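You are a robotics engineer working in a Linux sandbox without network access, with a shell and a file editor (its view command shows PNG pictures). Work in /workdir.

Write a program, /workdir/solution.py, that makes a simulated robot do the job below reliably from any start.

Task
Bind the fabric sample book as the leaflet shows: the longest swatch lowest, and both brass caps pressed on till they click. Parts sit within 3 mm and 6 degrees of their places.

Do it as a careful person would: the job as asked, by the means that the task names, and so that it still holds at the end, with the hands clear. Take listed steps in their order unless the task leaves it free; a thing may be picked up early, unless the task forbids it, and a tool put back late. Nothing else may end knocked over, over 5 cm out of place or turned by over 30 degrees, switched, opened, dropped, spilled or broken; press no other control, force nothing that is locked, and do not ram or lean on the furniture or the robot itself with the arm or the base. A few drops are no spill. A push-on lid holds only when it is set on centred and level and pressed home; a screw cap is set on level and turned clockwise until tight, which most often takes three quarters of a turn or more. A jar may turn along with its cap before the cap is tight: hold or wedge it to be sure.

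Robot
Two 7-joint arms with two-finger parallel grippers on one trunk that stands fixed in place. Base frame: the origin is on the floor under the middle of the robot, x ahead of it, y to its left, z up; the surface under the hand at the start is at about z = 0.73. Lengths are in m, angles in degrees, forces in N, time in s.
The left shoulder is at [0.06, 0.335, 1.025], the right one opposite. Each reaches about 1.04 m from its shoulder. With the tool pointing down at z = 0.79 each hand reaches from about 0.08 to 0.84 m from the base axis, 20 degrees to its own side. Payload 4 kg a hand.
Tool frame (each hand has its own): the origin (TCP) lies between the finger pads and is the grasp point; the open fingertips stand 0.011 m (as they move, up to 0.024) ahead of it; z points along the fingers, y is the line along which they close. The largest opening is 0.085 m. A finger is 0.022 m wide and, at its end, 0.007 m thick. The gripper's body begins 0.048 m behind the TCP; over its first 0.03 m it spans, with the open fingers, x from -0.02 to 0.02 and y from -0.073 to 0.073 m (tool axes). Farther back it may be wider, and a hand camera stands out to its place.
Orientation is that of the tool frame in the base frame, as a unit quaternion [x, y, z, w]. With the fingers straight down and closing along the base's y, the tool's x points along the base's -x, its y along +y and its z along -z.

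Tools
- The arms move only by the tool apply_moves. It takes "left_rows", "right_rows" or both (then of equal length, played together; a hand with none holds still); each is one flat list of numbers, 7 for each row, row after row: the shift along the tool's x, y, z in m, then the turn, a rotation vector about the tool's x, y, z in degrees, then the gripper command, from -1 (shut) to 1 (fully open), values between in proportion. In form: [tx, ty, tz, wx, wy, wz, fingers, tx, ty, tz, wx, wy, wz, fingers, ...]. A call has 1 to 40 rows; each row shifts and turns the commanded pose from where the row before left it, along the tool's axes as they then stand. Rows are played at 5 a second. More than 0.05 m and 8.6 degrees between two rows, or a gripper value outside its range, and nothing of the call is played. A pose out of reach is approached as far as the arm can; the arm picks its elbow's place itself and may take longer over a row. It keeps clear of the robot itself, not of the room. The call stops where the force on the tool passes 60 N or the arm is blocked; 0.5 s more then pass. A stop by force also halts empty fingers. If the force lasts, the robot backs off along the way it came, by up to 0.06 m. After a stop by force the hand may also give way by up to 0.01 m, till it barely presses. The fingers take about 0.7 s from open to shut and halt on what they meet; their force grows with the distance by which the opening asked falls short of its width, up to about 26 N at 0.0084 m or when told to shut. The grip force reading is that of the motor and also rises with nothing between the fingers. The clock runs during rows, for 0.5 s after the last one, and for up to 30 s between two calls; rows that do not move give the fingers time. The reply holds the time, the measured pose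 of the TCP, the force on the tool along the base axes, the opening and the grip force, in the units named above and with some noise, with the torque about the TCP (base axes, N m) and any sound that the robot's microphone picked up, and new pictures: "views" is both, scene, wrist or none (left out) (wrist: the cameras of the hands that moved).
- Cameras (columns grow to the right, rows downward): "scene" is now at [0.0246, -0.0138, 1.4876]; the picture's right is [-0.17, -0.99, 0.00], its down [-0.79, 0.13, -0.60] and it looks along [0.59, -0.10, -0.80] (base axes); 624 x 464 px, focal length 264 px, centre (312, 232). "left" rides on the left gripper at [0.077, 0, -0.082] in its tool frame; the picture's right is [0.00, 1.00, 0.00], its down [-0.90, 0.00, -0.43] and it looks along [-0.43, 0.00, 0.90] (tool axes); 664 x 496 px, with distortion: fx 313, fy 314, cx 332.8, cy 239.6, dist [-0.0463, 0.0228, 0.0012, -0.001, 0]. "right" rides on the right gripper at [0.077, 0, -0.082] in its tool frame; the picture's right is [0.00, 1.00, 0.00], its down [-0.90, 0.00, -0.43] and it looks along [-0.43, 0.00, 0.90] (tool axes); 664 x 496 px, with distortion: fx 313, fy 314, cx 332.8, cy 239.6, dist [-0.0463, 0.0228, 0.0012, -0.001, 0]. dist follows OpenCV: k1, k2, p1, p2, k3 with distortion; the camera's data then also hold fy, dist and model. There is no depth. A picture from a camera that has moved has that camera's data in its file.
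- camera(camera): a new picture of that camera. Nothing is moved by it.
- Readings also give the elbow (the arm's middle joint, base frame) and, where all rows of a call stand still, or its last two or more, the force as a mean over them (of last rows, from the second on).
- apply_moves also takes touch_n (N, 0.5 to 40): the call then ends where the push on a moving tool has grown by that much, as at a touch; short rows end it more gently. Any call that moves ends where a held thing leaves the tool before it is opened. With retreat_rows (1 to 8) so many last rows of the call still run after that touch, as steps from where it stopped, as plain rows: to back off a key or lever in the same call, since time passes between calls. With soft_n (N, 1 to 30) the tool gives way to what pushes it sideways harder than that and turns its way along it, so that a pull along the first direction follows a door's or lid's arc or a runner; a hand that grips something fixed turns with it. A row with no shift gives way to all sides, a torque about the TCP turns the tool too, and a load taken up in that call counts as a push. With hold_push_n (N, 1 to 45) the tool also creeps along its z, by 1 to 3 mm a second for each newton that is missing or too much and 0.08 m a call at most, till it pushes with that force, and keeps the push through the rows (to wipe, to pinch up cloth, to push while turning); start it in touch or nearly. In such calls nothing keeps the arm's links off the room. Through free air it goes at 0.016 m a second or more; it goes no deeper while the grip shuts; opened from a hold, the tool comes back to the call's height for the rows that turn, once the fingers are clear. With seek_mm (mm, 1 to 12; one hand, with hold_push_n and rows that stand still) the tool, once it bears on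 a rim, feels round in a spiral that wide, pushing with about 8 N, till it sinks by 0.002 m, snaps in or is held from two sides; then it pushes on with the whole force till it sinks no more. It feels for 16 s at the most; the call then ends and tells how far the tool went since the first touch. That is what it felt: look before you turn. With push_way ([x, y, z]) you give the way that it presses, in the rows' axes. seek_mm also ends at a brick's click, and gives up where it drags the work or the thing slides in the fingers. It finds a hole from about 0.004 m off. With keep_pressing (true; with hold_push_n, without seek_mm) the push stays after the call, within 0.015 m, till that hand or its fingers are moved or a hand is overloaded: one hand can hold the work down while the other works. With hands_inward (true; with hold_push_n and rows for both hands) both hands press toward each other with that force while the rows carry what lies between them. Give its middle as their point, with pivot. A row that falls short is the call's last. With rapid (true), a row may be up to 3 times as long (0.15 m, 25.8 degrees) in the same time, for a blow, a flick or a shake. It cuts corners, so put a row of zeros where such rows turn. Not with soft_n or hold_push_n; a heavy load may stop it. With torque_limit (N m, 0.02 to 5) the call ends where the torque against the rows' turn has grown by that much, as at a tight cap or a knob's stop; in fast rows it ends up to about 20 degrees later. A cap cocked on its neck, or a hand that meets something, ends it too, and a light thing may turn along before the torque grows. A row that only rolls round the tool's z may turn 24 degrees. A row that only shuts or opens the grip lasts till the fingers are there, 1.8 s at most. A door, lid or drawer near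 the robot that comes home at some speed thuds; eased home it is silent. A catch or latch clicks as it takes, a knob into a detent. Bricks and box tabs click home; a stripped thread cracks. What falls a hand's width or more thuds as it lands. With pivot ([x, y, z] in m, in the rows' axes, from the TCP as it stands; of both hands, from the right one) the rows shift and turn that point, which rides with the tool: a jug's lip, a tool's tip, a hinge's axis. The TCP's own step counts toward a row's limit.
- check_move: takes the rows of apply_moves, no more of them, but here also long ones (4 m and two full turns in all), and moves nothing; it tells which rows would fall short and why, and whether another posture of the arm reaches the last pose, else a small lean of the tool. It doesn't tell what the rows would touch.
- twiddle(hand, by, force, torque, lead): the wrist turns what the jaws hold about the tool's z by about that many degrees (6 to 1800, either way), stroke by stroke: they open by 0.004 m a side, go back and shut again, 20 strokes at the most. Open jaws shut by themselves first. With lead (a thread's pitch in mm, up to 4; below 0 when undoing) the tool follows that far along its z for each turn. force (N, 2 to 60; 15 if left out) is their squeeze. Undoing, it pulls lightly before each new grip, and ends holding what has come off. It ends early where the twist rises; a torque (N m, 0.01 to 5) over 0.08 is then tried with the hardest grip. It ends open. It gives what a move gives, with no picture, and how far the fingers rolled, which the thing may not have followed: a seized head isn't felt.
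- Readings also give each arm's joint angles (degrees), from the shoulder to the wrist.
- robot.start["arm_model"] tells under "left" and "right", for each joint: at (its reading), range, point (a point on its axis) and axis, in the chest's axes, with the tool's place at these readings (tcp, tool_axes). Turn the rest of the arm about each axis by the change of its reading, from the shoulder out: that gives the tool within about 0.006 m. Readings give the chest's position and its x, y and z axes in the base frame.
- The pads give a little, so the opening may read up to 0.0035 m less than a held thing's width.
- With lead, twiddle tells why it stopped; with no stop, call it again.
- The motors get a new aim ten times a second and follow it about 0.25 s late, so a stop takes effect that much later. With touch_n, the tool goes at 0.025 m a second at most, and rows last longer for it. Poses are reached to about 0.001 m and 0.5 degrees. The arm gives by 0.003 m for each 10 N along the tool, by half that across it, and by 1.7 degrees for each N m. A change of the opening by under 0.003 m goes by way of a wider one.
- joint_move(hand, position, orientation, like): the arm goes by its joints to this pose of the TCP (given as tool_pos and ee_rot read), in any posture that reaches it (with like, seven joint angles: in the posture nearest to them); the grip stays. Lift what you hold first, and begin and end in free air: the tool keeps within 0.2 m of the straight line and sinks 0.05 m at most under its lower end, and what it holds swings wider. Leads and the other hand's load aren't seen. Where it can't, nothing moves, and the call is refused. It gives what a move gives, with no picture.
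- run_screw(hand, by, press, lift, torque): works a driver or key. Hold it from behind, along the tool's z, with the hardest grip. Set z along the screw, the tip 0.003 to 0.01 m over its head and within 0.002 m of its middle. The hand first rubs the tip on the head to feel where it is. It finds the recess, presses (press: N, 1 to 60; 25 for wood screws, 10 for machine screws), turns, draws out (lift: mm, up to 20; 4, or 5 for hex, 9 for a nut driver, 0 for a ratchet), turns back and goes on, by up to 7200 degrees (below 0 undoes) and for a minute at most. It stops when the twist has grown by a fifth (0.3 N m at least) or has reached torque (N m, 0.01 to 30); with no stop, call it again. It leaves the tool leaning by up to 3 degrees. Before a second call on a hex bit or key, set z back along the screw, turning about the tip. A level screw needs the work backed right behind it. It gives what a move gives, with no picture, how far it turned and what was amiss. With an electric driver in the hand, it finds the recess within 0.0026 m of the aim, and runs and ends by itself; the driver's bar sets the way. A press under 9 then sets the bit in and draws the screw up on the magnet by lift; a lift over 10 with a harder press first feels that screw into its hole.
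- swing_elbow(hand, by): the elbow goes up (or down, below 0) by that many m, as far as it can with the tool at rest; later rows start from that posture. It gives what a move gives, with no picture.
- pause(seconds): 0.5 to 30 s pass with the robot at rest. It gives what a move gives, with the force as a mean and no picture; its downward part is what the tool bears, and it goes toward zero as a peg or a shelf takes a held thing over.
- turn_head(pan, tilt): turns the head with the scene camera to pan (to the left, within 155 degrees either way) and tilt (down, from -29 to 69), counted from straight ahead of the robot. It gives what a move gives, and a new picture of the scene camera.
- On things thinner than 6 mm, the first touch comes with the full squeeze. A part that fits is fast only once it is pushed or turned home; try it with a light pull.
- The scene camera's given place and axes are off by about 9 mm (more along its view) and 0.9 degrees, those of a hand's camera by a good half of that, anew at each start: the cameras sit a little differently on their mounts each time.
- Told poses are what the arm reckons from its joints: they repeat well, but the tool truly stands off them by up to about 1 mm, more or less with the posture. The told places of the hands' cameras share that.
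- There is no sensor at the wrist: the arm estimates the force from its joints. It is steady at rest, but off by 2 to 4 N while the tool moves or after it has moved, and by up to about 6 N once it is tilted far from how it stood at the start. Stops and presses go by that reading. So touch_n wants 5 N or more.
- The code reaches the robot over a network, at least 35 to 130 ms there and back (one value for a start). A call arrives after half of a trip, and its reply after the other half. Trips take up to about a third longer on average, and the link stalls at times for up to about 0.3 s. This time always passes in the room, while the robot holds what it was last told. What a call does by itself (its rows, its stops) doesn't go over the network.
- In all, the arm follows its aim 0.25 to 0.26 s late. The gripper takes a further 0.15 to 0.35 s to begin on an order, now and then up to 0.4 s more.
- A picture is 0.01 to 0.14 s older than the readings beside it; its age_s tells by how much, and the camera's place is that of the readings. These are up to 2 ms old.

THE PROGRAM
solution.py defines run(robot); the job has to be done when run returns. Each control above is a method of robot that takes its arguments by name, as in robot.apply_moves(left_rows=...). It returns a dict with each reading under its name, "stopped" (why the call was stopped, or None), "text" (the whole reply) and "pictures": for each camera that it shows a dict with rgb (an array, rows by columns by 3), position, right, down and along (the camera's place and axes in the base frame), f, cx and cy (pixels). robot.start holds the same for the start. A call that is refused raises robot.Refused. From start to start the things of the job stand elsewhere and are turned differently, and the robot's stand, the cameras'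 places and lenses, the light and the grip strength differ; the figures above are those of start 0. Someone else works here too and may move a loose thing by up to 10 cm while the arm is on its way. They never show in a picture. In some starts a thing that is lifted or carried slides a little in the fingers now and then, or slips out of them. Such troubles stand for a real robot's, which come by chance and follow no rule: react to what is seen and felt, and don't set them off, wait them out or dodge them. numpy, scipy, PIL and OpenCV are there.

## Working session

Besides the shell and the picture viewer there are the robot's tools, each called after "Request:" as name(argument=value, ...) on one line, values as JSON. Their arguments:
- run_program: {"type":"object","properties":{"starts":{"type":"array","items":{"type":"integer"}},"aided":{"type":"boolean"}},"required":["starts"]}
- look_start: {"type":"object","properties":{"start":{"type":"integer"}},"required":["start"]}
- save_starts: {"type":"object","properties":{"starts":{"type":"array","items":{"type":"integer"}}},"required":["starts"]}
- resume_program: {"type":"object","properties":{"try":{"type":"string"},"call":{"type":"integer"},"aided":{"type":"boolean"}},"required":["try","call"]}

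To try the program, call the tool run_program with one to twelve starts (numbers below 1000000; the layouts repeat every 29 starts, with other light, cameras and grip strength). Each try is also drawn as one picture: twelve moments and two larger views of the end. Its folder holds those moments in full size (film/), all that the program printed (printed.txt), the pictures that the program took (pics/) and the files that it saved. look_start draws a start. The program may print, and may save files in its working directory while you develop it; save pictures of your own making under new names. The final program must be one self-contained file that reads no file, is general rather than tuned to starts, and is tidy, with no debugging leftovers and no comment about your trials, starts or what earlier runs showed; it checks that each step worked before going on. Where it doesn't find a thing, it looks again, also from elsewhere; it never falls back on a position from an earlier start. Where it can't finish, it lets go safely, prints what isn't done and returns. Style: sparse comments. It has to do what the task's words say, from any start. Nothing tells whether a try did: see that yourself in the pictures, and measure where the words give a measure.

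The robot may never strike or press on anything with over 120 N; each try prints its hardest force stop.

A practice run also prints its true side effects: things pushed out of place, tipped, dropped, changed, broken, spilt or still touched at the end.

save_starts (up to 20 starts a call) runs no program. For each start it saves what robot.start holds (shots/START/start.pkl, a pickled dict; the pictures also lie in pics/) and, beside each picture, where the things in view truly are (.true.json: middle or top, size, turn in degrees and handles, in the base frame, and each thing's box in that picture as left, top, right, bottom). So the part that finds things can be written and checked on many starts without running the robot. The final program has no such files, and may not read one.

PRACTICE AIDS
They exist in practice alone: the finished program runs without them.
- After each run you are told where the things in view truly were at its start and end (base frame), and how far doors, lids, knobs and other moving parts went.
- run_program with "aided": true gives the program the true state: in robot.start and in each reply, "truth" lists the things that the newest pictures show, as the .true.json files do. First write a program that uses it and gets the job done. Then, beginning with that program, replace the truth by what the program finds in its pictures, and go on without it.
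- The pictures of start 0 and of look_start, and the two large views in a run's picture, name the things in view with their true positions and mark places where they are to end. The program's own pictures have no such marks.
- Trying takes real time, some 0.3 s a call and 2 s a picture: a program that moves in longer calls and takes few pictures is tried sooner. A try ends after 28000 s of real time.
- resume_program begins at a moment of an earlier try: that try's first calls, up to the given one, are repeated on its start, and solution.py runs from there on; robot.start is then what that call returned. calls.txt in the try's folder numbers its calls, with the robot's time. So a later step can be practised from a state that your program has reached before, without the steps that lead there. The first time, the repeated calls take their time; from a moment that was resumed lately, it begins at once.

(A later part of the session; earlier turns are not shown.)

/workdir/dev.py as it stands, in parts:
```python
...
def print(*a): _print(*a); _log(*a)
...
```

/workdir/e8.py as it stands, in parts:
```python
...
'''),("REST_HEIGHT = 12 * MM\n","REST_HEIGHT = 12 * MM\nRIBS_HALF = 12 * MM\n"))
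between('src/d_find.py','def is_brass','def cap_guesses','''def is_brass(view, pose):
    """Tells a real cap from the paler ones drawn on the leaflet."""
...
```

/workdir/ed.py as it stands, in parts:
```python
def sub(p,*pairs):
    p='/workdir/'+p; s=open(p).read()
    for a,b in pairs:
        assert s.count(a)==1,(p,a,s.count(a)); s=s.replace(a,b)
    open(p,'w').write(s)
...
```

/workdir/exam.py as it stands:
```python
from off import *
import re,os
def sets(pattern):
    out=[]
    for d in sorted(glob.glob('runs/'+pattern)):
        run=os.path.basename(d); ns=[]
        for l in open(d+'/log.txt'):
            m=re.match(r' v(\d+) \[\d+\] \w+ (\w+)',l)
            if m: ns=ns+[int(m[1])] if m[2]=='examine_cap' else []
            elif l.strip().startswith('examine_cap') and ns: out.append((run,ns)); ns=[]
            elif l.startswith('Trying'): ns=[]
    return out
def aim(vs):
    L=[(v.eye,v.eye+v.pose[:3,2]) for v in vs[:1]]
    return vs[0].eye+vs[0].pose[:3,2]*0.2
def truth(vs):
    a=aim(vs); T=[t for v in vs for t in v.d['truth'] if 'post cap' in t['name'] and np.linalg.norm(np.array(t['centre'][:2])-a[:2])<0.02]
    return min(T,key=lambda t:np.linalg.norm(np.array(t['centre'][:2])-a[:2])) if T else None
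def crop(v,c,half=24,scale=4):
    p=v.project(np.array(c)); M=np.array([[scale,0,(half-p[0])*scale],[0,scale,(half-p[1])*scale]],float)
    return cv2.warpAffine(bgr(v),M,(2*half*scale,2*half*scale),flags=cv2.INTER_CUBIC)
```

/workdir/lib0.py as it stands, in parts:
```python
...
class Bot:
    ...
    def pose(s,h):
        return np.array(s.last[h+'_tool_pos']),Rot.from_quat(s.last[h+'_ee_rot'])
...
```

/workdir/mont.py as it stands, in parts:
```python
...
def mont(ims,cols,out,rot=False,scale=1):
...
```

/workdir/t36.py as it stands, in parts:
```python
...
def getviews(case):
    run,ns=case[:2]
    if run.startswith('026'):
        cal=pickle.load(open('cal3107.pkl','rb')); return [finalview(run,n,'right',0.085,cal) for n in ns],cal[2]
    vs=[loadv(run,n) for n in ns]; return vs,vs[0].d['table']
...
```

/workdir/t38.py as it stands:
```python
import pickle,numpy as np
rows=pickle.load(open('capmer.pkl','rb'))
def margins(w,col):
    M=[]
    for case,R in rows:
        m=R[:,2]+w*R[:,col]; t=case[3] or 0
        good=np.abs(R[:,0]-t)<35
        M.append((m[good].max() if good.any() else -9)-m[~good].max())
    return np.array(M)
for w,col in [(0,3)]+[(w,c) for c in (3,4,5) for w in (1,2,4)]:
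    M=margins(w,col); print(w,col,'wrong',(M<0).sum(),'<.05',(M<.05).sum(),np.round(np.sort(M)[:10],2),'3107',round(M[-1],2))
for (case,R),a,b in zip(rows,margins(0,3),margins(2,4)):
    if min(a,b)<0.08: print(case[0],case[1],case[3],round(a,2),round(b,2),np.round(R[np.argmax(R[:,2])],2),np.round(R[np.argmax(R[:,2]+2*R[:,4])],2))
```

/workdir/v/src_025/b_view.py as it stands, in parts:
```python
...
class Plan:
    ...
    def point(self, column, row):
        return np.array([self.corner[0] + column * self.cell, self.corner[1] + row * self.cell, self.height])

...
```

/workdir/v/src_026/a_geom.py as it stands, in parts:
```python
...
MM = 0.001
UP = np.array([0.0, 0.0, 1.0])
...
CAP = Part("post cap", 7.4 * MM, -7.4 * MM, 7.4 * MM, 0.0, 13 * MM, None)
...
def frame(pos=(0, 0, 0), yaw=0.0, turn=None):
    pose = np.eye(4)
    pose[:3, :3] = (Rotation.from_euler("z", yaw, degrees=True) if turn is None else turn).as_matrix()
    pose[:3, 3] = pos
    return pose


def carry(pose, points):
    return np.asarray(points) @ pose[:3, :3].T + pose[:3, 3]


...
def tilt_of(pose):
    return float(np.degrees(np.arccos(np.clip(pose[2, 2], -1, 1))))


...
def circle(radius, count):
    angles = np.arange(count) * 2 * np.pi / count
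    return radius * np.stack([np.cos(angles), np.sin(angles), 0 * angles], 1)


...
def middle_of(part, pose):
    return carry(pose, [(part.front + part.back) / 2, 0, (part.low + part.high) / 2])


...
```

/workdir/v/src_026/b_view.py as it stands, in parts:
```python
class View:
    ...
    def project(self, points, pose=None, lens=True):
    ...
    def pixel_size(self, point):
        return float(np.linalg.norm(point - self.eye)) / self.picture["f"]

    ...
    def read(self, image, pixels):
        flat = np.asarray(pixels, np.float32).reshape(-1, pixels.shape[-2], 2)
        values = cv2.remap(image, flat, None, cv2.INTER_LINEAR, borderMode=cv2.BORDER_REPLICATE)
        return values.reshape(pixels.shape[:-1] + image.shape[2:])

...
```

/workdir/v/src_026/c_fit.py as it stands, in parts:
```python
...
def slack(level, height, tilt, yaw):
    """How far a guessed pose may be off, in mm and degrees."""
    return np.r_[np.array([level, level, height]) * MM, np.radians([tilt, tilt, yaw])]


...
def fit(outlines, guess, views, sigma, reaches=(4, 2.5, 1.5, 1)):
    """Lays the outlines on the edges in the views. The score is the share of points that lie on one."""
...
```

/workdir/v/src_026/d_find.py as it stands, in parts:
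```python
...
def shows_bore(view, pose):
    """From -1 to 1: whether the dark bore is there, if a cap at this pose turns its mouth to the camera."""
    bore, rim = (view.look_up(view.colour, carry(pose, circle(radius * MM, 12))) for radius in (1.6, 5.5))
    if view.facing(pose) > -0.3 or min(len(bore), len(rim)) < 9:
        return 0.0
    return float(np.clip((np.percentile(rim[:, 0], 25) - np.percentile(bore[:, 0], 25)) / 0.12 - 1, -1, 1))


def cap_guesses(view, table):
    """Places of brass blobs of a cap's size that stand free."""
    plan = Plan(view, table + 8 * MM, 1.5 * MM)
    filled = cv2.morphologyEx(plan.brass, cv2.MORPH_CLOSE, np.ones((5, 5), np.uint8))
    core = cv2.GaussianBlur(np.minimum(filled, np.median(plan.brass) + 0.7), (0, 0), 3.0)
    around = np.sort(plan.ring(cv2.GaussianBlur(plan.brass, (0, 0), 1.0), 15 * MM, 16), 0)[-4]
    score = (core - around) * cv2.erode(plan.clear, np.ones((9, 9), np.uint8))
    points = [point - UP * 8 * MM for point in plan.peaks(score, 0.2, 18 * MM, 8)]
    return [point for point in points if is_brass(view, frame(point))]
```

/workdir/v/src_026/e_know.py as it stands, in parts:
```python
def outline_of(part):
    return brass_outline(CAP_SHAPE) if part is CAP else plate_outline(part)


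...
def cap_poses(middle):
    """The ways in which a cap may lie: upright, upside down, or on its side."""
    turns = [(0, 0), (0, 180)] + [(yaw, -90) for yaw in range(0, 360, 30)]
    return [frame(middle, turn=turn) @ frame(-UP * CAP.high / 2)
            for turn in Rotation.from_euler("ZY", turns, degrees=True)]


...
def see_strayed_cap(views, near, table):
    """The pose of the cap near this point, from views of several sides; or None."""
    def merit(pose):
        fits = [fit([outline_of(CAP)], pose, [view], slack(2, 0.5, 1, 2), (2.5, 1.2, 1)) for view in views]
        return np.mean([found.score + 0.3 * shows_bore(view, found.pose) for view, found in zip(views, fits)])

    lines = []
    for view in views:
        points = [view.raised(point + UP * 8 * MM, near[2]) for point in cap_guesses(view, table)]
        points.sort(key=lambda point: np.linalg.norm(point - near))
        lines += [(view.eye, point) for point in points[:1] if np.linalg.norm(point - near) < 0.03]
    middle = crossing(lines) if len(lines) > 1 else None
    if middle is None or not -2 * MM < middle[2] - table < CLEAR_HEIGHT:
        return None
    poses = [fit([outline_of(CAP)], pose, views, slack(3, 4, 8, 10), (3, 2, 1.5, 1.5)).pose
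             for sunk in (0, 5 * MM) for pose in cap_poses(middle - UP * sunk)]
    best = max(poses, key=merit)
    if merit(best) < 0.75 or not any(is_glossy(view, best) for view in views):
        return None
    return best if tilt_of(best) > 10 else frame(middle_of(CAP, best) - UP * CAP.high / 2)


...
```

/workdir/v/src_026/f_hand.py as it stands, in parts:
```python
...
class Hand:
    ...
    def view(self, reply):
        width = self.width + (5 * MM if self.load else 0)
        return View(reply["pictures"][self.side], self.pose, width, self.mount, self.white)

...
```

View /workdir/v/a.png

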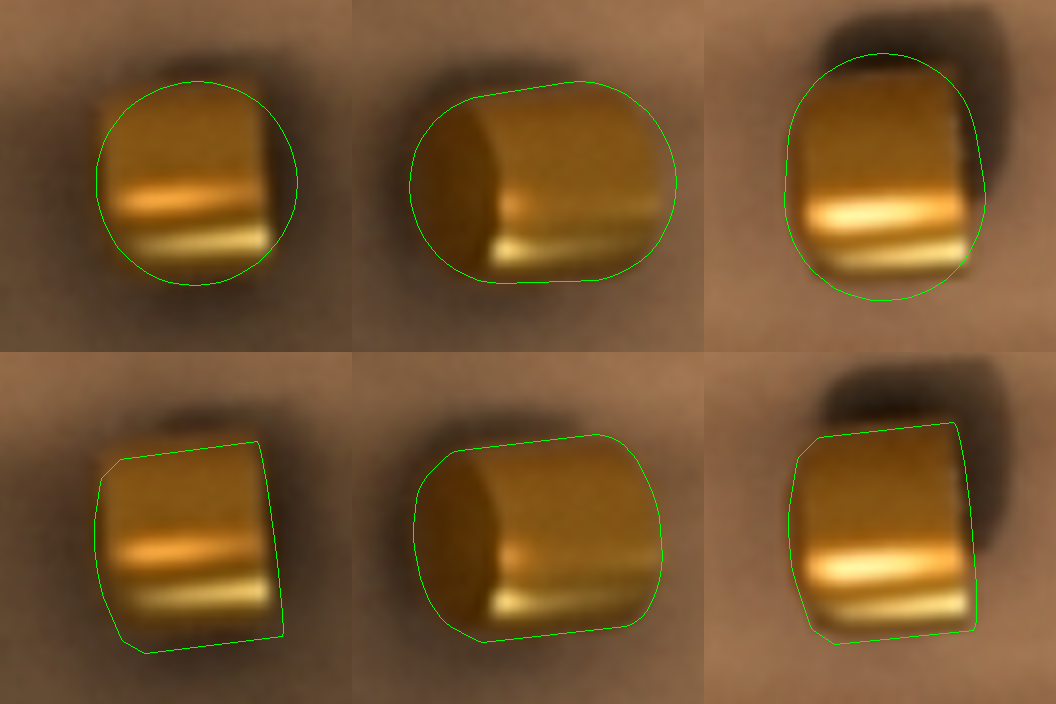

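```bash
cd /workdir && cat > t37.py <<'EOF'
from t36 import *
out=pickle.load(open('caphyp.pkl','rb'))
SURF=np.vstack([S.circle(r,48)+S.UP*z for z,r in S.CAP_SHAPE])
D=S.circle(1.0,32)[:,:2]
def blob(view,middle,thr):
    steps=np.arange(-40,41)*0.4*S.MM/view.pixel_size(middle)
    off=np.stack(np.meshgrid(steps,steps),-1); pix=view.project(middle)+off
    r=np.linalg.norm(off,axis=2)*view.pixel_size(middle)
    b=view.read(view.brass,pix)
    ground,core=np.median(b[r>12*S.MM]),np.percentile(b[r<6*S.MM],75)
    m=(b>ground+thr*(core-ground)).astype(np.uint8)
    m=cv2.morphologyEx(m,cv2.MORPH_OPEN,np.ones((3,3),np.uint8))
    n,lab=cv2.connectedComponents(m)
    ids=[i for i in np.unique(lab[r<6*S.MM]) if i]
    return pix[np.isin(lab,ids)]
def shape(view,pose,pts,cap=1.0):
    if len(pts)<10: return cap
    d=((pts@D.T).max(0)-(view.project(S.carry(pose,SURF))@D.T).max(0))*view.pixel_size(pose[:3,3])/S.MM
    A=np.c_[D,np.ones(32)]
    res=d-A@np.linalg.lstsq(A,d,rcond=None)[0]
    return min(np.sqrt(np.mean(res**2)),cap)
if __name__=='__main__':
  rows=[]
  for case,middle,res in out:
    if res is None: print('none',case); continue
    vs,table=getviews(case)
    B=[[blob(v,middle,thr) for v in vs] for thr in (0.25,0.35,0.5)]
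    R=[]
    for P,fits in res:
        R.append((S.tilt_of(P),np.degrees(np.arctan2(-P[1,2],-P[0,2])),np.mean([s+0.3*b for _,s,b in fits]),
          *[-np.mean([shape(v,P,p) for v,p in zip(vs,Bs)]) for Bs in B]))
    rows.append((case,np.array(R)))
  pickle.dump(rows,open('capmer.pkl','wb'))
EOF
time OMP_NUM_THREADS=1 python t37.py; sed -i 's/for w in (1,2,4)/for w in (0.3,0.6,1,2)/; s/margins(2,4)/margins(0.6,4)/; s/+2\*R\[:,4\]/+0.6*R[:,4]/; 1s/$/; np.set_printoptions(suppress=True)/' t38.py; python t38.py
```

```text
0 3 wrong 2 <.05 3 [-0.09 -0.05  0.01  0.05  0.07  0.07  0.07  0.07  0.08  0.08] 3107 -0.05
0.3 3 wrong 2 <.05 2 [-0.09 -0.02  0.1   0.12  0.12  0.15  0.16  0.16  0.16  0.17] 3107 -0.02
0.6 3 wrong 1 <.05 2 [-0.09  0.01  0.16  0.17  0.18  0.18  0.21  0.21  0.21  0.21] 3107 0.01
1 3 wrong 1 <.05 1 [-0.1   0.06  0.17  0.2   0.2   0.21  0.21  0.21  0.21  0.23] 3107 0.06
2 3 wrong 1 <.05 1 [-0.11  0.16  0.17  0.18  0.19  0.19  0.2   0.2   0.21  0.21] 3107 0.17
0.3 4 wrong 2 <.05 2 [-0.18 -0.03  0.09  0.12  0.12  0.16  0.16  0.17  0.17  0.17] 3107 -0.03
0.6 4 wrong 2 <.05 2 [-0.28 -0.01  0.17  0.17  0.18  0.18  0.21  0.21  0.21  0.22] 3107 -0.01
1 4 wrong 1 <.05 2 [-0.41  0.01  0.17  0.2   0.21  0.21  0.21  0.21  0.22  0.23] 3107 0.01
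2 4 wrong 1 <.05 1 [-0.73  0.08  0.16  0.19  0.2   0.2   0.2   0.2   0.21  0.22] 3107 0.08
0.3 5 wrong 2 <.05 2 [-0.19 -0.01  0.08  0.11  0.11  0.16  0.16  0.17  0.17  0.18] 3107 -0.01
0.6 5 wrong 1 <.05 2 [-0.29  0.03  0.15  0.15  0.17  0.18  0.21  0.21  0.22  0.22] 3107 0.03
1 5 wrong 1 <.05 1 [-0.42  0.08  0.17  0.2   0.21  0.21  0.21  0.21  0.22  0.22] 3107 0.08
2 5 wrong 1 <.05 1 [-0.75  0.17  0.19  0.2   0.2   0.2   0.21  0.21  0.22  0.22] 3107 0.22
024_start16 [49, 50, 51, 52] 0 0.07 0.22 [   0.81 -177.75    0.98   -0.23   -0.24   -0.25] [   0.81 -177.75    0.98   -0.23   -0.24   -0.25]
024_start16 [56, 57, 58, 59, 60] 90 0.07 0.18 [  87.64 -101.4     0.93   -0.47   -0.36   -0.41] [ 87.14 -94.44   0.92  -0.43  -0.31  -0.34]
024_start3 [133, 134, 135, 136, 137] 90 0.07 0.24 [  88.56 -138.76    0.94   -0.41   -0.42   -0.43] [  88.56 -138.76    0.94   -0.41   -0.42   -0.43]
024_start9 [72, 73, 74, 75, 76] 90 0.07 0.17 [ 94.81 -74.12   0.96  -0.35  -0.38  -0.45] [ 94.81 -74.12   0.96  -0.35  -0.38  -0.45]
025_start27 [61, 62, 63, 64] 88 0.01 0.17 [91.69 -0.02  0.92 -0.27 -0.27 -0.3 ] [91.69 -0.02  0.92 -0.27 -0.27 -0.3 ]
025_start27 [101, 102, 103, 104] 147 -0.09 -0.28 [21.75 92.4   0.94 -0.99 -0.52 -0.48] [21.75 92.4   0.94 -0.99 -0.52 -0.48]
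025_start27 [134, 135, 136, 137] 90 0.05 0.28 [92.57 33.69  0.89 -0.28 -0.28 -0.29] [92.57 33.69  0.89 -0.28 -0.28 -0.29]
025_start5 [77, 78, 79, 80, 81] 90 0.08 0.28 [ 87.56 -71.97   0.96  -0.27  -0.29  -0.33] [ 87.56 -71.97   0.96  -0.27  -0.29  -0.33]
026_start3107 [416, 419, 422] 90 -0.05 -0.01 [  3.85 146.46   0.9   -0.43  -0.45  -0.52] [  3.85 146.46   0.9   -0.43  -0.45  -0.52]
real	0m14.203s
user	0m13.587s
sys	0m0.509s
```

```bash
cd /workdir && cat > t39.py <<'EOF'
from t37 import *
ims=[]
for sel in (-1,[i for i,o in enumerate(out) if o[0][1][0]==101 and '27' in o[0][0]][0]):
  case,middle,res=out[sel]; vs,table=getviews(case); print(case,middle,table,[np.round(v.eye,3) for v in vs])
  B=[blob(v,middle,0.4) for v in vs]
  order=sorted(res,key=lambda r:-np.mean([s+0.3*b for _,s,b in r[1]])+np.mean([shape(v,r[0],p) for v,p in zip(vs,B)]))
  for P,fits in order[:7]:
    print(f"tilt {S.tilt_of(P):.0f} mouth {np.degrees(np.arctan2(-P[1,2],-P[0,2])):.0f}",np.round(S.middle_of(S.CAP,P)*1000,1),[round(s,2) for _,s,_ in fits],[round(b,1) for *_,b in fits],[float(round(shape(v,P,p),2)) for v,p in zip(vs,B)])
  for v,pts in zip(vs,B):
        im=crop(v,middle,22,6); p=v.project(middle)
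        h=cv2.convexHull(np.round((v.project(S.carry(order[0][0],SURF))-p+22)*6).astype(np.int32)); cv2.polylines(im,[h],True,(0,255,0),1)
        h=cv2.convexHull(np.round((pts-p+22)*6).astype(np.int32)); cv2.polylines(im,[h],True,(255,255,0),1)
        ims.append(im)
  if len(vs)==3: ims.append(ims[-1]*0)
mont(ims,4,'v/a.png')
EOF
python t39.py
```

```text
('026_start3107', [416, 419, 422], [np.float64(0.5750944783962787), np.float64(-0.2767282790987958), np.float64(0.735819720148145)], 90, 0) [ 0.57559921 -0.27519111  0.73857945] 0.7293297975191058 [array([ 0.575, -0.28 ,  0.928]), array([ 0.574, -0.168,  0.927]), array([ 0.655, -0.279,  0.927])]
tilt 93 mouth -83 [ 574.7 -275.5  737.3] [0.71, 1.0, 0.82] [0.0, 0.0, 0.0] [0.34, 0.25, 0.57]
tilt 4 mouth 146 [ 574.9 -276.3  739.6] [0.93, 0.9, 0.86] [0.0, 0.0, 0.0] [0.46, 0.38, 0.61]
tilt 94 mouth -84 [ 574.7 -275.3  737.5] [0.53, 1.0, 0.78] [0.0, 0.0, 0.0] [0.32, 0.25, 0.57]
tilt 94 mouth -176 [ 575.9 -276.4  737.4] [0.68, 1.0, 0.75] [0.0, 0.0, 0.0] [0.62, 0.47, 0.37]
tilt 92 mouth -177 [ 575.7 -276.6  737.1] [0.69, 1.0, 0.72] [0.0, 0.0, 0.0] [0.62, 0.47, 0.39]
tilt 93 mouth -77 [ 575.9 -275.5  736.4] [0.63, 0.95, 0.77] [0.0, 0.0, 0.0] [0.49, 0.41, 0.57]
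tilt 10 mouth 129 [ 574.7 -275.7  734.1] [0.85, 0.74, 0.96] [0.0, 0.0, 0.0] [0.56, 0.39, 0.74]
('025_start27', [101, 102, 103, 104], [0.557, 0.206, 0.742], 147, -66.0) [0.55781342 0.20770841 0.74464662] 0.7289635560945624 [array([0.56 , 0.212, 0.93 ]), array([0.461, 0.21 , 0.932]), array([0.642, 0.211, 0.931]), array([0.561, 0.101, 0.932])]
tilt 22 mouth 92 [557.3 205.2 741.9] [0.94, 0.94, 0.9, 0.97] [0.0, 0.0, 0.0, 0.0] [0.43, 0.61, 0.64, 0.37]
tilt 179 mouth 26 [557.4 205.8 742.6] [0.91, 0.77, 0.49, 0.64] [1.0, 1.0, -1.0, 1.0] [0.78, 1.0, 1.0, 0.53]
tilt 178 mouth 111 [557.3 205.8 742.7] [0.91, 0.81, 0.56, 0.64] [1.0, 1.0, -1.0, 0.1] [0.77, 1.0, 1.0, 0.55]
tilt 85 mouth -141 [557.8 205.4 742. ] [0.71, 1.0, 0.81, 0.58] [0.0, 0.0, 0.0, 0.0] [1.0, 0.81, 0.85, 0.9]
tilt 87 mouth 180 [558.1 204.7 743.4] [0.97, 0.72, 0.74, 0.72] [0.0, -1.0, 0.0, 0.0] [0.75, 1.0, 0.99, 0.64]
tilt 76 mouth -51 [556.8 205.6 743.6] [0.72, 0.94, 0.84, 0.53] [0.0, 0.0, 0.0, 0.0] [1.0, 0.57, 1.0, 1.0]
tilt 87 mouth 174 [558.2 205.3 744.7] [0.96, 0.68, 0.69, 0.63] [0.0, -1.0, 0.0, 0.0] [0.69, 0.99, 0.98, 0.6]
```

View /workdir/v/a.png

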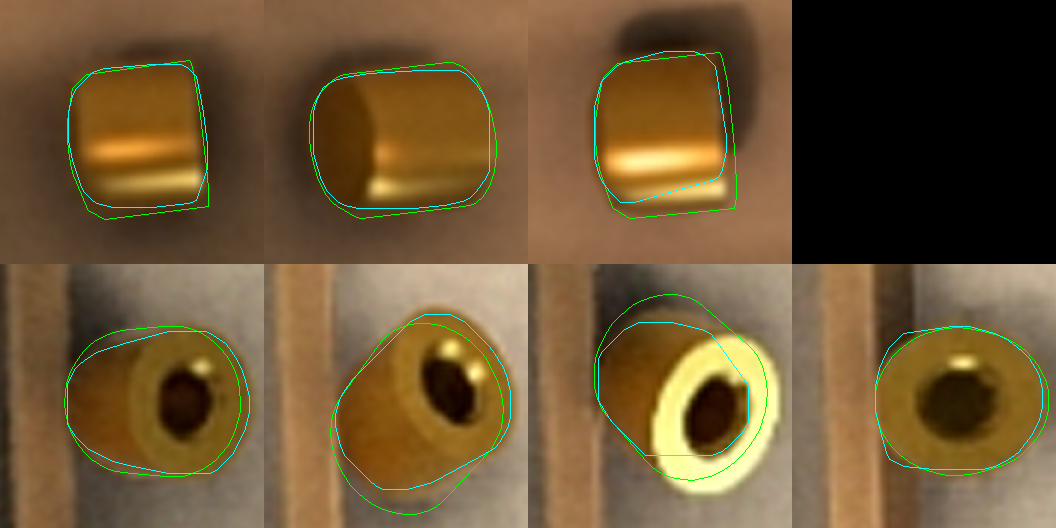

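```bash
cd /workdir && cat > e9.py <<'EOF'
from ed import *
sub('src/d_find.py',
('''def cap_guesses(view, table):
''','''def brass_blob(view, middle):
    """The pixels of the patch of brass around this point."""
    steps = np.arange(-40, 41) * 0.4 * MM
    offsets = np.stack(np.meshgrid(steps, steps), -1)
    pixels, radius = view.project(middle) + offsets / view.pixel_size(middle), np.linalg.norm(offsets, axis=2)
    brass, core = view.read(view.brass, pixels), radius < 6 * MM
    mask = np.uint8(brass > 0.72 * np.median(brass[radius > 12 * MM]) + 0.28 * np.percentile(brass[core], 75))
    _, labels = cv2.connectedComponents(cv2.morphologyEx(mask, cv2.MORPH_OPEN, np.ones((3, 3), np.uint8)))
    return pixels[(labels > 0) & np.isin(labels, labels[core])]


def shape_miss(view, pose, blob):
    """How far the blob differs from the cap's silhouette, in mm up to 1, with place and size left aside."""
    points, directions, _ = outline_of(CAP)(pose, view)
    misses = (blob @ directions.T).max(0, initial=0) - (view.project(carry(pose, points)) * directions).sum(1)
    misses -= directions @ np.linalg.lstsq(directions, misses, rcond=None)[0]
    return min(misses.std() * view.pixel_size(pose[:3, 3]) / MM, 1.0)


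def cap_guesses(view, table):
'''),
('''    def merit(pose):
        fits = [fit([outline_of(CAP)], pose, [view], slack(2, 0.5, 1, 2), (2.5, 1.2, 1)) for view in views]
        return np.mean([found.score + 0.3 * shows_bore(view, found.pose) for view, found in zip(views, fits)])

''','''    def refined(pose):
        return fit([outline_of(CAP)], pose, views, slack(3, 4, 8, 10), (3, 2, 1.5, 1.5)).pose

    def score(pose):
        fits = [fit([outline_of(CAP)], pose, [view], slack(2, 0.5, 1, 2), (2.5, 1.2, 1)) for view in views]
        return np.mean([found.score + 0.3 * shows_bore(view, found.pose) for view, found in zip(views, fits)])

    def merit(pose):
        return score(pose) - np.mean([shape_miss(view, pose, blob) for view, blob in zip(views, blobs)])

'''),
('''    poses = [fit([outline_of(CAP)], pose, views, slack(3, 4, 8, 10), (3, 2, 1.5, 1.5)).pose
             for sunk in (0, 5 * MM) for pose in cap_poses(middle - UP * sunk)]
    best = max(poses, key=merit)
    if merit(best) < 0.75 or''','''    blobs = [brass_blob(view, middle) for view in views]
    best = max((refined(pose) for sunk in (0, 5 * MM) for pose in cap_poses(middle - UP * sunk)), key=merit)
    best = max(best, refined(best @ frame(UP * CAP.high, turn=Rotation.from_euler("x", np.pi))), key=merit)
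    if score(best) < 0.75 or'''))
EOF
python e9.py; cat > t40.py <<'EOF'
from t36 import *
def one(case):
    vs,table=getviews(case); P=S.see_strayed_cap(vs,np.array(case[2],float),table)
    return case,P
if __name__=='__main__':
    cs=[o[0] for o in pickle.load(open('caphyp.pkl','rb'))]
    with Pool(2) as p: res=p.map(one,cs,1)
    bad=0
    for case,P in res:
        if P is None: print('NONE',case); continue
        t=S.tilt_of(P); e=np.linalg.norm(S.middle_of(S.CAP,P)-case[2])*1000
        mouth=np.degrees(np.arctan2(-P[1,2],-P[0,2]))
        if abs(t-(case[3] or 0))>8 or e>3 or 60<t<120: print(case[0],case[1][0],'true',case[3],case[4],'got %.0f mouth %.0f off %.1f'%(t,mouth,e))
EOF
time OMP_NUM_THREADS=1 python t40.py
```

```text
022_start4 92 true 0 -112.0 got 0 mouth -180 off 3.8
024_start16 56 true 90 -8.0 got 88 mouth -101 off 1.0
024_start16 73 true 90 8.0 got 90 mouth 99 off 0.9
024_start22 84 true 90 -93.0 got 89 mouth -3 off 1.3
024_start3 58 true 90 -114.0 got 91 mouth 154 off 1.6
024_start3 85 true 90 -58.0 got 89 mouth -147 off 0.7
024_start3 91 true 90 -58.0 got 89 mouth -148 off 0.7
024_start3 97 true 90 -58.0 got 89 mouth -149 off 0.6
024_start3 103 true 90 -58.0 got 89 mouth -147 off 0.7
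024_start3 109 true 90 -58.0 got 88 mouth -146 off 0.3
024_start3 115 true 90 -58.0 got 88 mouth -147 off 0.3
024_start3 121 true 90 -58.0 got 87 mouth -151 off 0.2
024_start3 127 true 90 -57.0 got 88 mouth -142 off 0.3
024_start3 133 true 90 -53.0 got 89 mouth -139 off 3.0
024_start9 72 true 90 14.0 got 95 mouth -74 off 0.9
024_start9 93 true 44 21.0 got 22 mouth 95 off 1.1
025_start12 59 true 88 93.0 got 87 mouth -171 off 2.2
025_start27 61 true 88 88.0 got 92 mouth -0 off 1.5
025_start27 101 true 147 -66.0 got 22 mouth 92 off 0.8
025_start27 134 true 90 -56.0 got 93 mouth 34 off 1.7
025_start5 50 true 88 -67.0 got 88 mouth -157 off 0.4
025_start5 55 true 88 89.0 got 88 mouth -0 off 1.1
025_start5 77 true 90 -164.0 got 88 mouth -72 off 1.1
026_start3107 416 true 90 0 got 0 mouth -180 off 3.8Traceback (most recent call last):
  File "/workdir/e9.py", line 2, in <module>
    sub('src/d_find.py',
    ~~~^^^^^^^^^^^^^^^^^
    ('''def cap_guesses(view, table):
    ^^^^^^^^^^^^^^^^^^^^^^^^^^^^^^^^^
    ...<41 lines>...
        best = max(best, refined(best @ frame(UP * CAP.high, turn=Rotation.from_euler("x", np.pi))), key=merit)
        ^^^^^^^^^^^^^^^^^^^^^^^^^^^^^^^^^^^^^^^^^^^^^^^^^^^^^^^^^^^^^^^^^^^^^^^^^^^^^^^^^^^^^^^^^^^^^^^^^^^^^^^
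        if score(best) < 0.75 or'''))
        ^^^^^^^^^^^^^^^^^^^^^^^^^^^^^
  File "/workdir/ed.py", line 4, in sub
    assert s.count(a)==1,(p,a,s.count(a)); s=s.replace(a,b)
           ^^^^^^^^^^^^^
AssertionError: ('/workdir/src/d_find.py', '    def merit(pose):\n        fits = [fit([outline_of(CAP)], pose, [view], slack(2, 0.5, 1, 2), (2.5, 1.2, 1)) for view in views]\n        return np.mean([found.score + 0.3 * shows_bore(view, found.pose) for view, found in zip(views, fits)])\n\n', 0)

real	0m37.631s
user	1m11.273s
sys	0m2.520s
```

```bash
cd /workdir && grep -n "def see_strayed_cap\|def cap_guesses" src/*.py; diff -r src v/src_026 && echo unchanged
python - <<'EOF'
s=open('/workdir/e9.py').read()
s=s.replace("""def cap_guesses(view, table):
'''),
('''    def merit(pose):""","""def cap_guesses(view, table):
'''))
sub('src/e_know.py',
('''    def merit(pose):""")
open('/workdir/e9.py','w').write(s)
EOF
python e9.py && time OMP_NUM_THREADS=1 python t40.py
```

```text
src/d_find.py:161:def cap_guesses(view, table):
src/e_know.py:132:def see_strayed_cap(views, near, table):
unchanged
022_start4 92 true 0 -112.0 got 0 mouth -180 off 3.8
024_start16 56 true 90 -8.0 got 88 mouth -101 off 1.0
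024_start16 73 true 90 8.0 got 90 mouth 99 off 0.9
024_start22 84 true 90 -93.0 got 89 mouth -3 off 1.3
024_start3 58 true 90 -114.0 got 91 mouth 154 off 1.6
024_start3 85 true 90 -58.0 got 89 mouth -147 off 0.7
024_start3 91 true 90 -58.0 got 89 mouth -148 off 0.7
024_start3 97 true 90 -58.0 got 89 mouth -149 off 0.6
024_start3 103 true 90 -58.0 got 89 mouth -147 off 0.7
024_start3 109 true 90 -58.0 got 88 mouth -146 off 0.3
024_start3 115 true 90 -58.0 got 88 mouth -147 off 0.3
024_start3 121 true 90 -58.0 got 87 mouth -151 off 0.2
024_start3 127 true 90 -57.0 got 88 mouth -142 off 0.3
024_start3 133 true 90 -53.0 got 89 mouth -139 off 3.0
024_start9 72 true 90 14.0 got 95 mouth -74 off 0.9
024_start9 93 true 44 21.0 got 22 mouth 95 off 1.1
025_start12 59 true 88 93.0 got 87 mouth -171 off 2.2
025_start27 61 true 88 88.0 got 92 mouth -0 off 1.5
025_start27 134 true 90 -56.0 got 93 mouth 34 off 1.7
025_start5 50 true 88 -67.0 got 88 mouth -157 off 0.4
025_start5 55 true 88 89.0 got 88 mouth -0 off 1.1
025_start5 77 true 90 -164.0 got 88 mouth -72 off 1.1
026_start3107 416 true 90 0 got 0 mouth -180 off 3.8
real	0m39.963s
user	1m15.739s
sys	0m2.428s
```

```bash
cd /workdir && cat > t41.py <<'EOF'
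from t36 import *
out=pickle.load(open('caphyp.pkl','rb'))
case,middle,res=out[-1]; vs,table=getviews(case)
B=[S.brass_blob(v,middle) for v in vs]
order=sorted(res,key=lambda r:-np.mean([s+0.3*b for _,s,b in r[1]])+np.mean([S.shape_miss(v,r[0],p) for v,p in zip(vs,B)]))
for P,fits in order[:5]:
    print(f"tilt {S.tilt_of(P):.0f} mouth {np.degrees(np.arctan2(-P[1,2],-P[0,2])):.0f}",np.round(S.middle_of(S.CAP,P)*1000,1),[round(s,2) for _,s,_ in fits],[round(b,1) for *_,b in fits],[float(round(S.shape_miss(v,P,p),2)) for v,p in zip(vs,B)])
ims=[]
for v,pts in zip(vs,B):
    im=crop(v,middle,22,8); p=v.project(middle)
    h=cv2.convexHull(np.round((pts-p+22)*8).astype(np.int32)); cv2.polylines(im,[h],True,(255,255,0),1); ims.append(im)
mont(ims,3,'v/a.png')
EOF
python t41.py
```

```text
tilt 4 mouth 146 [ 574.9 -276.3  739.6] [0.93, 0.9, 0.86] [0.0, 0.0, 0.0] [1.0, 1.0, 1.0]
tilt 10 mouth 129 [ 574.7 -275.7  734.1] [0.85, 0.74, 0.96] [0.0, 0.0, 0.0] [1.0, 1.0, 1.0]
tilt 93 mouth -83 [ 574.7 -275.5  737.3] [0.71, 1.0, 0.82] [0.0, 0.0, 0.0] [1.0, 1.0, 1.0]
tilt 94 mouth -176 [ 575.9 -276.4  737.4] [0.68, 1.0, 0.75] [0.0, 0.0, 0.0] [1.0, 1.0, 1.0]
tilt 92 mouth -177 [ 575.7 -276.6  737.1] [0.69, 1.0, 0.72] [0.0, 0.0, 0.0] [1.0, 1.0, 1.0]
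```

View /workdir/v/a.png

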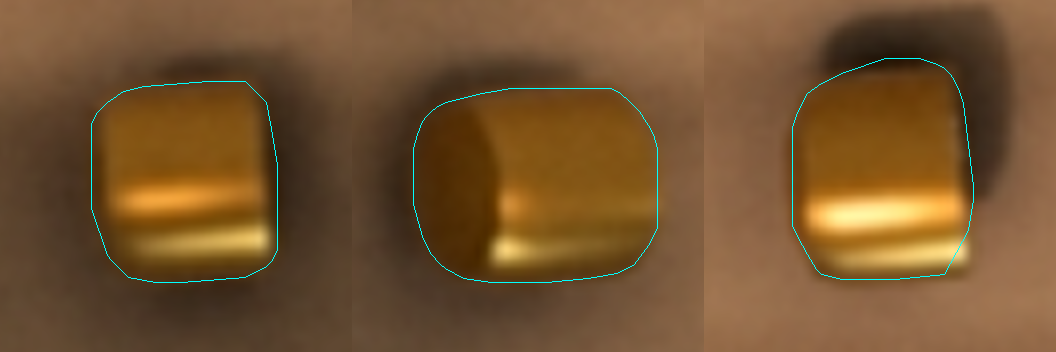

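```bash
cd /workdir && python - <<'EOF'
from ed import *
sub('src/d_find.py',('''    points, directions, _ = outline_of(CAP)(pose, view)
    misses = (blob @ directions.T).max(0, initial=0) -''','''    if len(blob) == 0:
        return 1.0
    points, directions, _ = outline_of(CAP)(pose, view)
    misses = (blob @ directions.T).max(0) -'''))
EOF
python t41.py;  OMP_NUM_THREADS=1 python t40.py
```

```text
tilt 93 mouth -83 [ 574.7 -275.5  737.3] [0.71, 1.0, 0.82] [0.0, 0.0, 0.0] [0.29, 0.24, 0.41]
tilt 4 mouth 146 [ 574.9 -276.3  739.6] [0.93, 0.9, 0.86] [0.0, 0.0, 0.0] [0.51, 0.37, 0.4]
tilt 94 mouth -84 [ 574.7 -275.3  737.5] [0.53, 1.0, 0.78] [0.0, 0.0, 0.0] [0.27, 0.25, 0.39]
tilt 93 mouth -77 [ 575.9 -275.5  736.4] [0.63, 0.95, 0.77] [0.0, 0.0, 0.0] [0.45, 0.41, 0.53]
tilt 10 mouth 129 [ 574.7 -275.7  734.1] [0.85, 0.74, 0.96] [0.0, 0.0, 0.0] [0.62, 0.38, 0.61]
022_start4 92 true 0 -112.0 got 0 mouth -180 off 3.8
024_start16 56 true 90 -8.0 got 87 mouth -94 off 1.0
024_start16 73 true 90 8.0 got 90 mouth 99 off 0.9
024_start22 84 true 90 -93.0 got 89 mouth -3 off 1.3
024_start3 58 true 90 -114.0 got 91 mouth 154 off 1.6
024_start3 85 true 90 -58.0 got 89 mouth -147 off 0.7
024_start3 91 true 90 -58.0 got 89 mouth -148 off 0.7
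024_start3 97 true 90 -58.0 got 89 mouth -149 off 0.6
024_start3 103 true 90 -58.0 got 89 mouth -147 off 0.7
024_start3 109 true 90 -58.0 got 88 mouth -146 off 0.3
024_start3 115 true 90 -58.0 got 88 mouth -147 off 0.3
024_start3 121 true 90 -58.0 got 87 mouth -151 off 0.2
024_start3 127 true 90 -57.0 got 88 mouth -146 off 0.3
024_start3 133 true 90 -53.0 got 89 mouth -139 off 3.0
024_start9 72 true 90 14.0 got 95 mouth -74 off 0.9
024_start9 93 true 44 21.0 got 22 mouth 95 off 1.1
025_start12 59 true 88 93.0 got 87 mouth -171 off 2.2
025_start27 61 true 88 88.0 got 92 mouth -0 off 1.5
025_start27 134 true 90 -56.0 got 93 mouth 34 off 1.7
025_start5 50 true 88 -67.0 got 88 mouth -157 off 0.4
025_start5 55 true 88 89.0 got 88 mouth -0 off 1.1
025_start5 77 true 90 -164.0 got 88 mouth -72 off 1.1
026_start3107 416 true 90 0 got 93 mouth -83 off 2.0
```

```bash
cd /workdir && sed -i 's/return score(pose) - np.mean(\[shape_miss/return score(pose) - 2 * np.mean([shape_miss/' src/e_know.py && OMP_NUM_THREADS=1 python t40.py | grep -v "^024_start3 " ; sed -n 128,165p src/e_know.py; ./build.sh "{'cap': 1}" 7
```

```text
022_start4 92 true 0 -112.0 got 0 mouth -180 off 3.8
024_start16 56 true 90 -8.0 got 87 mouth -94 off 1.0
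024_start16 73 true 90 8.0 got 90 mouth 99 off 0.9
024_start22 84 true 90 -93.0 got 89 mouth -3 off 1.3
024_start9 72 true 90 14.0 got 92 mouth -73 off 0.8
024_start9 93 true 44 21.0 got 22 mouth 95 off 1.1
025_start12 59 true 88 93.0 got 87 mouth -171 off 2.2
025_start27 61 true 88 88.0 got 91 mouth 0 off 1.4
025_start27 134 true 90 -56.0 got 93 mouth 34 off 1.7
025_start5 50 true 88 -67.0 got 88 mouth -157 off 0.4
025_start5 55 true 88 89.0 got 88 mouth -0 off 1.1
025_start5 77 true 90 -164.0 got 88 mouth -72 off 1.1
026_start3107 416 true 90 0 got 93 mouth -83 off 2.0
        return point
    return crossing([line for line, miss in zip(lines, misses) if miss < misses.max()]) if len(lines) > 2 else None


def see_strayed_cap(views, near, table):
    """The pose of the cap near this point, from views of several sides; or None."""
    def refined(pose):
        return fit([outline_of(CAP)], pose, views, slack(3, 4, 8, 10), (3, 2, 1.5, 1.5)).pose

    def score(pose):
        fits = [fit([outline_of(CAP)], pose, [view], slack(2, 0.5, 1, 2), (2.5, 1.2, 1)) for view in views]
        return np.mean([found.score + 0.3 * shows_bore(view, found.pose) for view, found in zip(views, fits)])

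    def merit(pose):
        return score(pose) - 2 * np.mean([shape_miss(view, pose, blob) for view, blob in zip(views, blobs)])

    lines = []
    for view in views:
        points = [view.raised(point + UP * 8 * MM, near[2]) for point in cap_guesses(view, table)]
        points.sort(key=lambda point: np.linalg.norm(point - near))
        lines += [(view.eye, point) for point in points[:1] if np.linalg.norm(point - near) < 0.03]
    middle = crossing(lines) if len(lines) > 1 else None
    if middle is None or not -2 * MM < middle[2] - table < CLEAR_HEIGHT:
        return None
    blobs = [brass_blob(view, middle) for view in views]
    best = max((refined(pose) for sunk in (0, 5 * MM) for pose in cap_poses(middle - UP * sunk)), key=merit)
    best = max(best, refined(best @ frame(UP * CAP.high, turn=Rotation.from_euler("x", np.pi))), key=merit)
    if score(best) < 0.75 or not any(is_glossy(view, best) for view in views):
        return None
    return best if tilt_of(best) > 10 else frame(middle_of(CAP, best) - UP * CAP.high / 2)


def see_leaflet(view, table, near):
    """How far ahead the white leaflet's foot stands, looking on from this point of the wooden table; or None."""
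    for x in near[0] + np.arange(0.012, 0.08, MM):
        line = grid([x], near[1] + np.linspace(-0.12, 0.12, 25), [table])
        yellow = view.look_up(view.brass, line) - view.white[1] + view.white[2]
        if len(yellow) < 12:
1976 solution.py
```

Request:
run_program(starts=[7,14,19,24], aided=true)

```text
start 7: the program ran to its end; ended at 482 s after 427 calls; force stops 0; side effects: none; picture: runs/027_start7/film.png
truly, at the start (base frame, m): sample book back board middle [0.721, 0.105, 0.76], turned -86.0 degrees; blue twill swatch middle [0.72, -0.013, 0.744], turned -96.0 degrees; yellow tweed swatch middle [0.74, 0.266, 0.744], turned -90.0 degrees; green velvet swatch middle [0.571, -0.073, 0.744], turned -96.0 degrees; pink linen swatch middle [0.583, 0.19, 0.744], turned -90.0 degrees; grey wool swatch middle [0.575, 0.266, 0.744], turned -90.0 degrees; red canvas swatch middle [0.71, -0.089, 0.744], turned -96.0 degrees; teal corduroy swatch middle [0.559, 0.005, 0.744], turned -96.0 degrees; sample book clamp bar middle [0.7, 0.19, 0.746], turned -90.0 degrees; brass post cap middle [0.485, 0.245, 0.736], turned -60.0 degrees; brass post cap middle [0.581, 0.061, 0.736], turned -1.0 degrees; ribbed card rest middle [0.67, 0.228, 0.736], turned -90.0 degrees; ribbed card rest middle [0.654, -0.044, 0.736], turned -96.0 degrees; black screw foot middle [0.715, -0.335, 0.841], turned -90.0 degrees; white leg bead middle [0.715, -0.335, 0.815], turned -90.0 degrees; grey leg baluster middle [0.715, -0.335, 0.796], turned -90.0 degrees
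truly, at the end (base frame, m): sample book back board middle [0.727, 0.108, 0.76], turned -88.0 degrees; blue twill swatch middle [0.73, 0.108, 0.744], turned -88.0 degrees; yellow tweed swatch middle [0.738, 0.108, 0.749], turned -88.0 degrees; green velvet swatch middle [0.747, 0.109, 0.753], turned -88.0 degrees; pink linen swatch middle [0.755, 0.109, 0.758], turned -88.0 degrees; grey wool swatch middle [0.764, 0.11, 0.762], turned -89.0 degrees; red canvas swatch middle [0.773, 0.11, 0.767], turned -89.0 degrees; teal corduroy swatch middle [0.781, 0.11, 0.771], turned -89.0 degrees; sample book clamp bar middle [0.797, 0.11, 0.777], turned -87.0 degrees; brass post cap middle [0.798, 0.095, 0.789], turned -13.0 degrees; brass post cap middle [0.797, 0.125, 0.789], turned 3.0 degrees; ribbed card rest middle [0.67, 0.228, 0.736], turned -90.0 degrees; sample book leaflet middle [0.942, 0.102, 0.863], turned -90.0 degrees; ribbed card rest middle [0.654, -0.044, 0.736], turned -96.0 degrees; black screw foot middle [0.715, -0.335, 0.841], turned -90.0 degrees; white leg bead middle [0.715, -0.335, 0.815], turned -90.0 degrees
Trying again to press a cap on till it clicks: PRACTICE drop of the post cap in row 3 of 6.
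Trying again to press a cap on till it clicks: the fingers did not get the post cap.
Trying again to press a cap on till it clicks: PRACTICE drop of the post cap in row 9 of 10.
The book is bound.
calls 427 pictures 83 cpu 66 clock 482.4

start 14: the program ran to its end; ended at 429 s after 376 calls; force stops 0; side effects: none; picture: runs/027_start14/film.png
truly, at the start (base frame, m): sample book back board middle [0.73, -0.018, 0.76], turned -77.0 degrees; blue twill swatch middle [0.7, -0.123, 0.744], turned -90.0 degrees; yellow tweed swatch middle [0.74, 0.166, 0.744], turned -90.0 degrees; green velvet swatch middle [0.558, -0.199, 0.744], turned -90.0 degrees; pink linen swatch middle [0.583, 0.09, 0.744], turned -90.0 degrees; grey wool swatch middle [0.575, 0.166, 0.744], turned -90.0 degrees; red canvas swatch middle [0.698, -0.199, 0.744], turned -90.0 degrees; teal corduroy swatch middle [0.538, -0.123, 0.744], turned -90.0 degrees; sample book clamp bar middle [0.7, 0.09, 0.746], turned -90.0 degrees; brass post cap middle [0.53, 0.031, 0.736], turned 176.0 degrees; brass post cap middle [0.493, 0.003, 0.736], turned 138.0 degrees; ribbed card rest middle [0.67, 0.128, 0.736], turned -90.0 degrees; ribbed card rest middle [0.638, -0.161, 0.736], turned -90.0 degrees; black screw foot middle [0.715, -0.435, 0.841], turned -90.0 degrees; brass leg ferrule middle [0.715, -0.435, 0.826], turned -90.0 degrees; white leg bead middle [0.715, -0.435, 0.815], turned -90.0 degrees
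truly, at the end (base frame, m): sample book back board middle [0.731, -0.015, 0.76], turned -76.0 degrees; blue twill swatch middle [0.734, -0.014, 0.744], turned -77.0 degrees; yellow tweed swatch middle [0.743, -0.013, 0.749], turned -76.0 degrees; green velvet swatch middle [0.751, -0.011, 0.753], turned -76.0 degrees; pink linen swatch middle [0.759, -0.009, 0.758], turned -76.0 degrees; grey wool swatch middle [0.767, -0.007, 0.762], turned -76.0 degrees; red canvas swatch middle [0.776, -0.005, 0.767], turned -76.0 degrees; teal corduroy swatch middle [0.784, -0.003, 0.771], turned -77.0 degrees; sample book clamp bar middle [0.799, 0.001, 0.777], turned -77.0 degrees; brass post cap middle [0.796, 0.016, 0.789], turned -169.0 degrees; brass post cap middle [0.803, -0.013, 0.789], turned 148.0 degrees; ribbed card rest middle [0.67, 0.128, 0.736], turned -90.0 degrees; sample book leaflet middle [0.942, 0.002, 0.863], turned -90.0 degrees; ribbed card rest middle [0.638, -0.161, 0.736], turned -90.0 degrees; new beech bobbin middle [0.775, -0.305, 0.742], turned -90.0 degrees
Trying again to press a cap on till it clicks: PRACTICE drop of the post cap in row 6 of 7.
Trying again to press a cap on till it clicks: PRACTICE drop of the post cap in row 8 of 9.
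The book is bound.
calls 376 pictures 73 cpu 63 clock 429.2

start 19: the program ran to its end; ended at 488 s after 417 calls; force stops 0; side effects: none; picture: runs/027_start19/film.png
truly, at the start (base frame, m): sample book back board middle [0.741, 0.054, 0.76], turned -91.0 degrees; blue twill swatch middle [0.732, -0.036, 0.744], turned -90.0 degrees; yellow tweed swatch middle [0.741, 0.233, 0.744], turned -90.0 degrees; green velvet swatch middle [0.59, -0.112, 0.744], turned -90.0 degrees; pink linen swatch middle [0.584, 0.157, 0.744], turned -90.0 degrees; grey wool swatch middle [0.576, 0.233, 0.744], turned -90.0 degrees; red canvas swatch middle [0.73, -0.112, 0.744], turned -90.0 degrees; teal corduroy swatch middle [0.57, -0.036, 0.744], turned -90.0 degrees; sample book clamp bar middle [0.701, 0.157, 0.746], turned -90.0 degrees; brass post cap middle [0.618, -0.198, 0.736], turned -105.0 degrees; brass post cap middle [0.56, -0.184, 0.736], turned -126.0 degrees; ribbed card rest middle [0.67, -0.074, 0.736], turned -90.0 degrees; black screw foot middle [0.715, -0.385, 0.841], turned -90.0 degrees; white leg bead middle [0.715, -0.385, 0.815], turned -90.0 degrees; grey leg baluster middle [0.715, -0.385, 0.796], turned -90.0 degrees; dark leg collar middle [0.715, -0.385, 0.778], turned -90.0 degrees
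truly, at the end (base frame, m): sample book back board middle [0.745, 0.055, 0.76], turned -90.0 degrees; blue twill swatch middle [0.748, 0.053, 0.744], turned -89.0 degrees; yellow tweed swatch middle [0.757, 0.053, 0.749], turned -89.0 degrees; green velvet swatch middle [0.765, 0.053, 0.753], turned -89.0 degrees; pink linen swatch middle [0.774, 0.054, 0.758], turned -89.0 degrees; grey wool swatch middle [0.782, 0.054, 0.762], turned -89.0 degrees; red canvas swatch middle [0.791, 0.054, 0.767], turned -89.0 degrees; teal corduroy swatch middle [0.799, 0.054, 0.771], turned -89.0 degrees; sample book clamp bar middle [0.815, 0.054, 0.777], turned -89.0 degrees; brass post cap middle [0.815, 0.039, 0.789], turned 176.0 degrees; brass post cap middle [0.815, 0.069, 0.789], turned -140.0 degrees; sample book leaflet middle [0.942, 0.052, 0.863], turned -90.0 degrees; ribbed card rest middle [0.67, -0.074, 0.736], turned -90.0 degrees; ribbed card rest middle [0.671, 0.195, 0.736], turned -90.0 degrees; black screw foot middle [0.715, -0.385, 0.841], turned -90.0 degrees; white leg bead middle [0.715, -0.385, 0.815], turned -90.0 degrees
Trying again to press a cap on till it clicks: PRACTICE drop of the post cap in row 9 of 10.
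Trying again to press a cap on till it clicks: PRACTICE drop of the post cap in row 4 of 5.
The book is bound.
calls 417 pictures 76 cpu 65 clock 488.5

start 24: the program ran to its end; ended at 714 s after 635 calls; force stops 0; side effects: none; picture: runs/027_start24/film.png
truly, at the start (base frame, m): sample book back board middle [0.579, -0.056, 0.76], turned -92.0 degrees; blue twill swatch middle [0.633, -0.17, 0.744], turned -95.0 degrees; yellow tweed swatch middle [0.624, 0.117, 0.744], turned -90.0 degrees; green velvet swatch middle [0.484, -0.233, 0.744], turned -95.0 degrees; pink linen swatch middle [0.468, 0.041, 0.744], turned -90.0 degrees; grey wool swatch middle [0.459, 0.117, 0.744], turned -90.0 degrees; red canvas swatch middle [0.624, -0.245, 0.744], turned -95.0 degrees; teal corduroy swatch middle [0.471, -0.155, 0.744], turned -95.0 degrees; sample book clamp bar middle [0.585, 0.041, 0.746], turned -90.0 degrees; brass post cap middle [0.444, -0.072, 0.736], turned 117.0 degrees; brass post cap middle [0.398, -0.027, 0.736], turned 18.0 degrees; ribbed card rest middle [0.554, 0.079, 0.736], turned -90.0 degrees; ribbed card rest middle [0.568, -0.202, 0.736], turned -95.0 degrees; black screw foot middle [0.615, -0.485, 0.841], turned -90.0 degrees; brass leg ferrule middle [0.615, -0.485, 0.826], turned -90.0 degrees; white leg bead middle [0.615, -0.485, 0.815], turned -90.0 degrees
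truly, at the end (base frame, m): sample book back board middle [0.581, -0.057, 0.76], turned -92.0 degrees; blue twill swatch middle [0.585, -0.056, 0.744], turned -93.0 degrees; yellow tweed swatch middle [0.593, -0.056, 0.749], turned -93.0 degrees; green velvet swatch middle [0.602, -0.057, 0.753], turned -93.0 degrees; pink linen swatch middle [0.61, -0.057, 0.758], turned -93.0 degrees; grey wool swatch middle [0.619, -0.058, 0.762], turned -93.0 degrees; red canvas swatch middle [0.627, -0.058, 0.767], turned -93.0 degrees; teal corduroy swatch middle [0.636, -0.058, 0.771], turned -93.0 degrees; sample book clamp bar middle [0.651, -0.059, 0.777], turned -92.0 degrees; brass post cap middle [0.652, -0.044, 0.789], turned 109.0 degrees; brass post cap middle [0.651, -0.074, 0.789], turned 39.0 degrees; ribbed card rest middle [0.554, 0.079, 0.736], turned -90.0 degrees; ribbed card rest middle [0.568, -0.202, 0.736], turned -95.0 degrees; sample book leaflet middle [0.839, -0.047, 0.863], turned -89.0 degrees; new beech bobbin middle [0.675, -0.355, 0.742], turned -90.0 degrees
Trying again to press a cap on till it clicks: PRACTICE drop of the post cap in row 0 of 3.
Trying again to press a cap on till it clicks: the fingers did not get the post cap.
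Trying again to press a cap on till it clicks: the fingers did not get the post cap.
Making room around the post cap.
Trying again to press a cap on till it clicks: PRACTICE drop of the post cap in row 5 of 7.
The book is bound.
calls 635 pictures 126 cpu 95 clock 713.7
```

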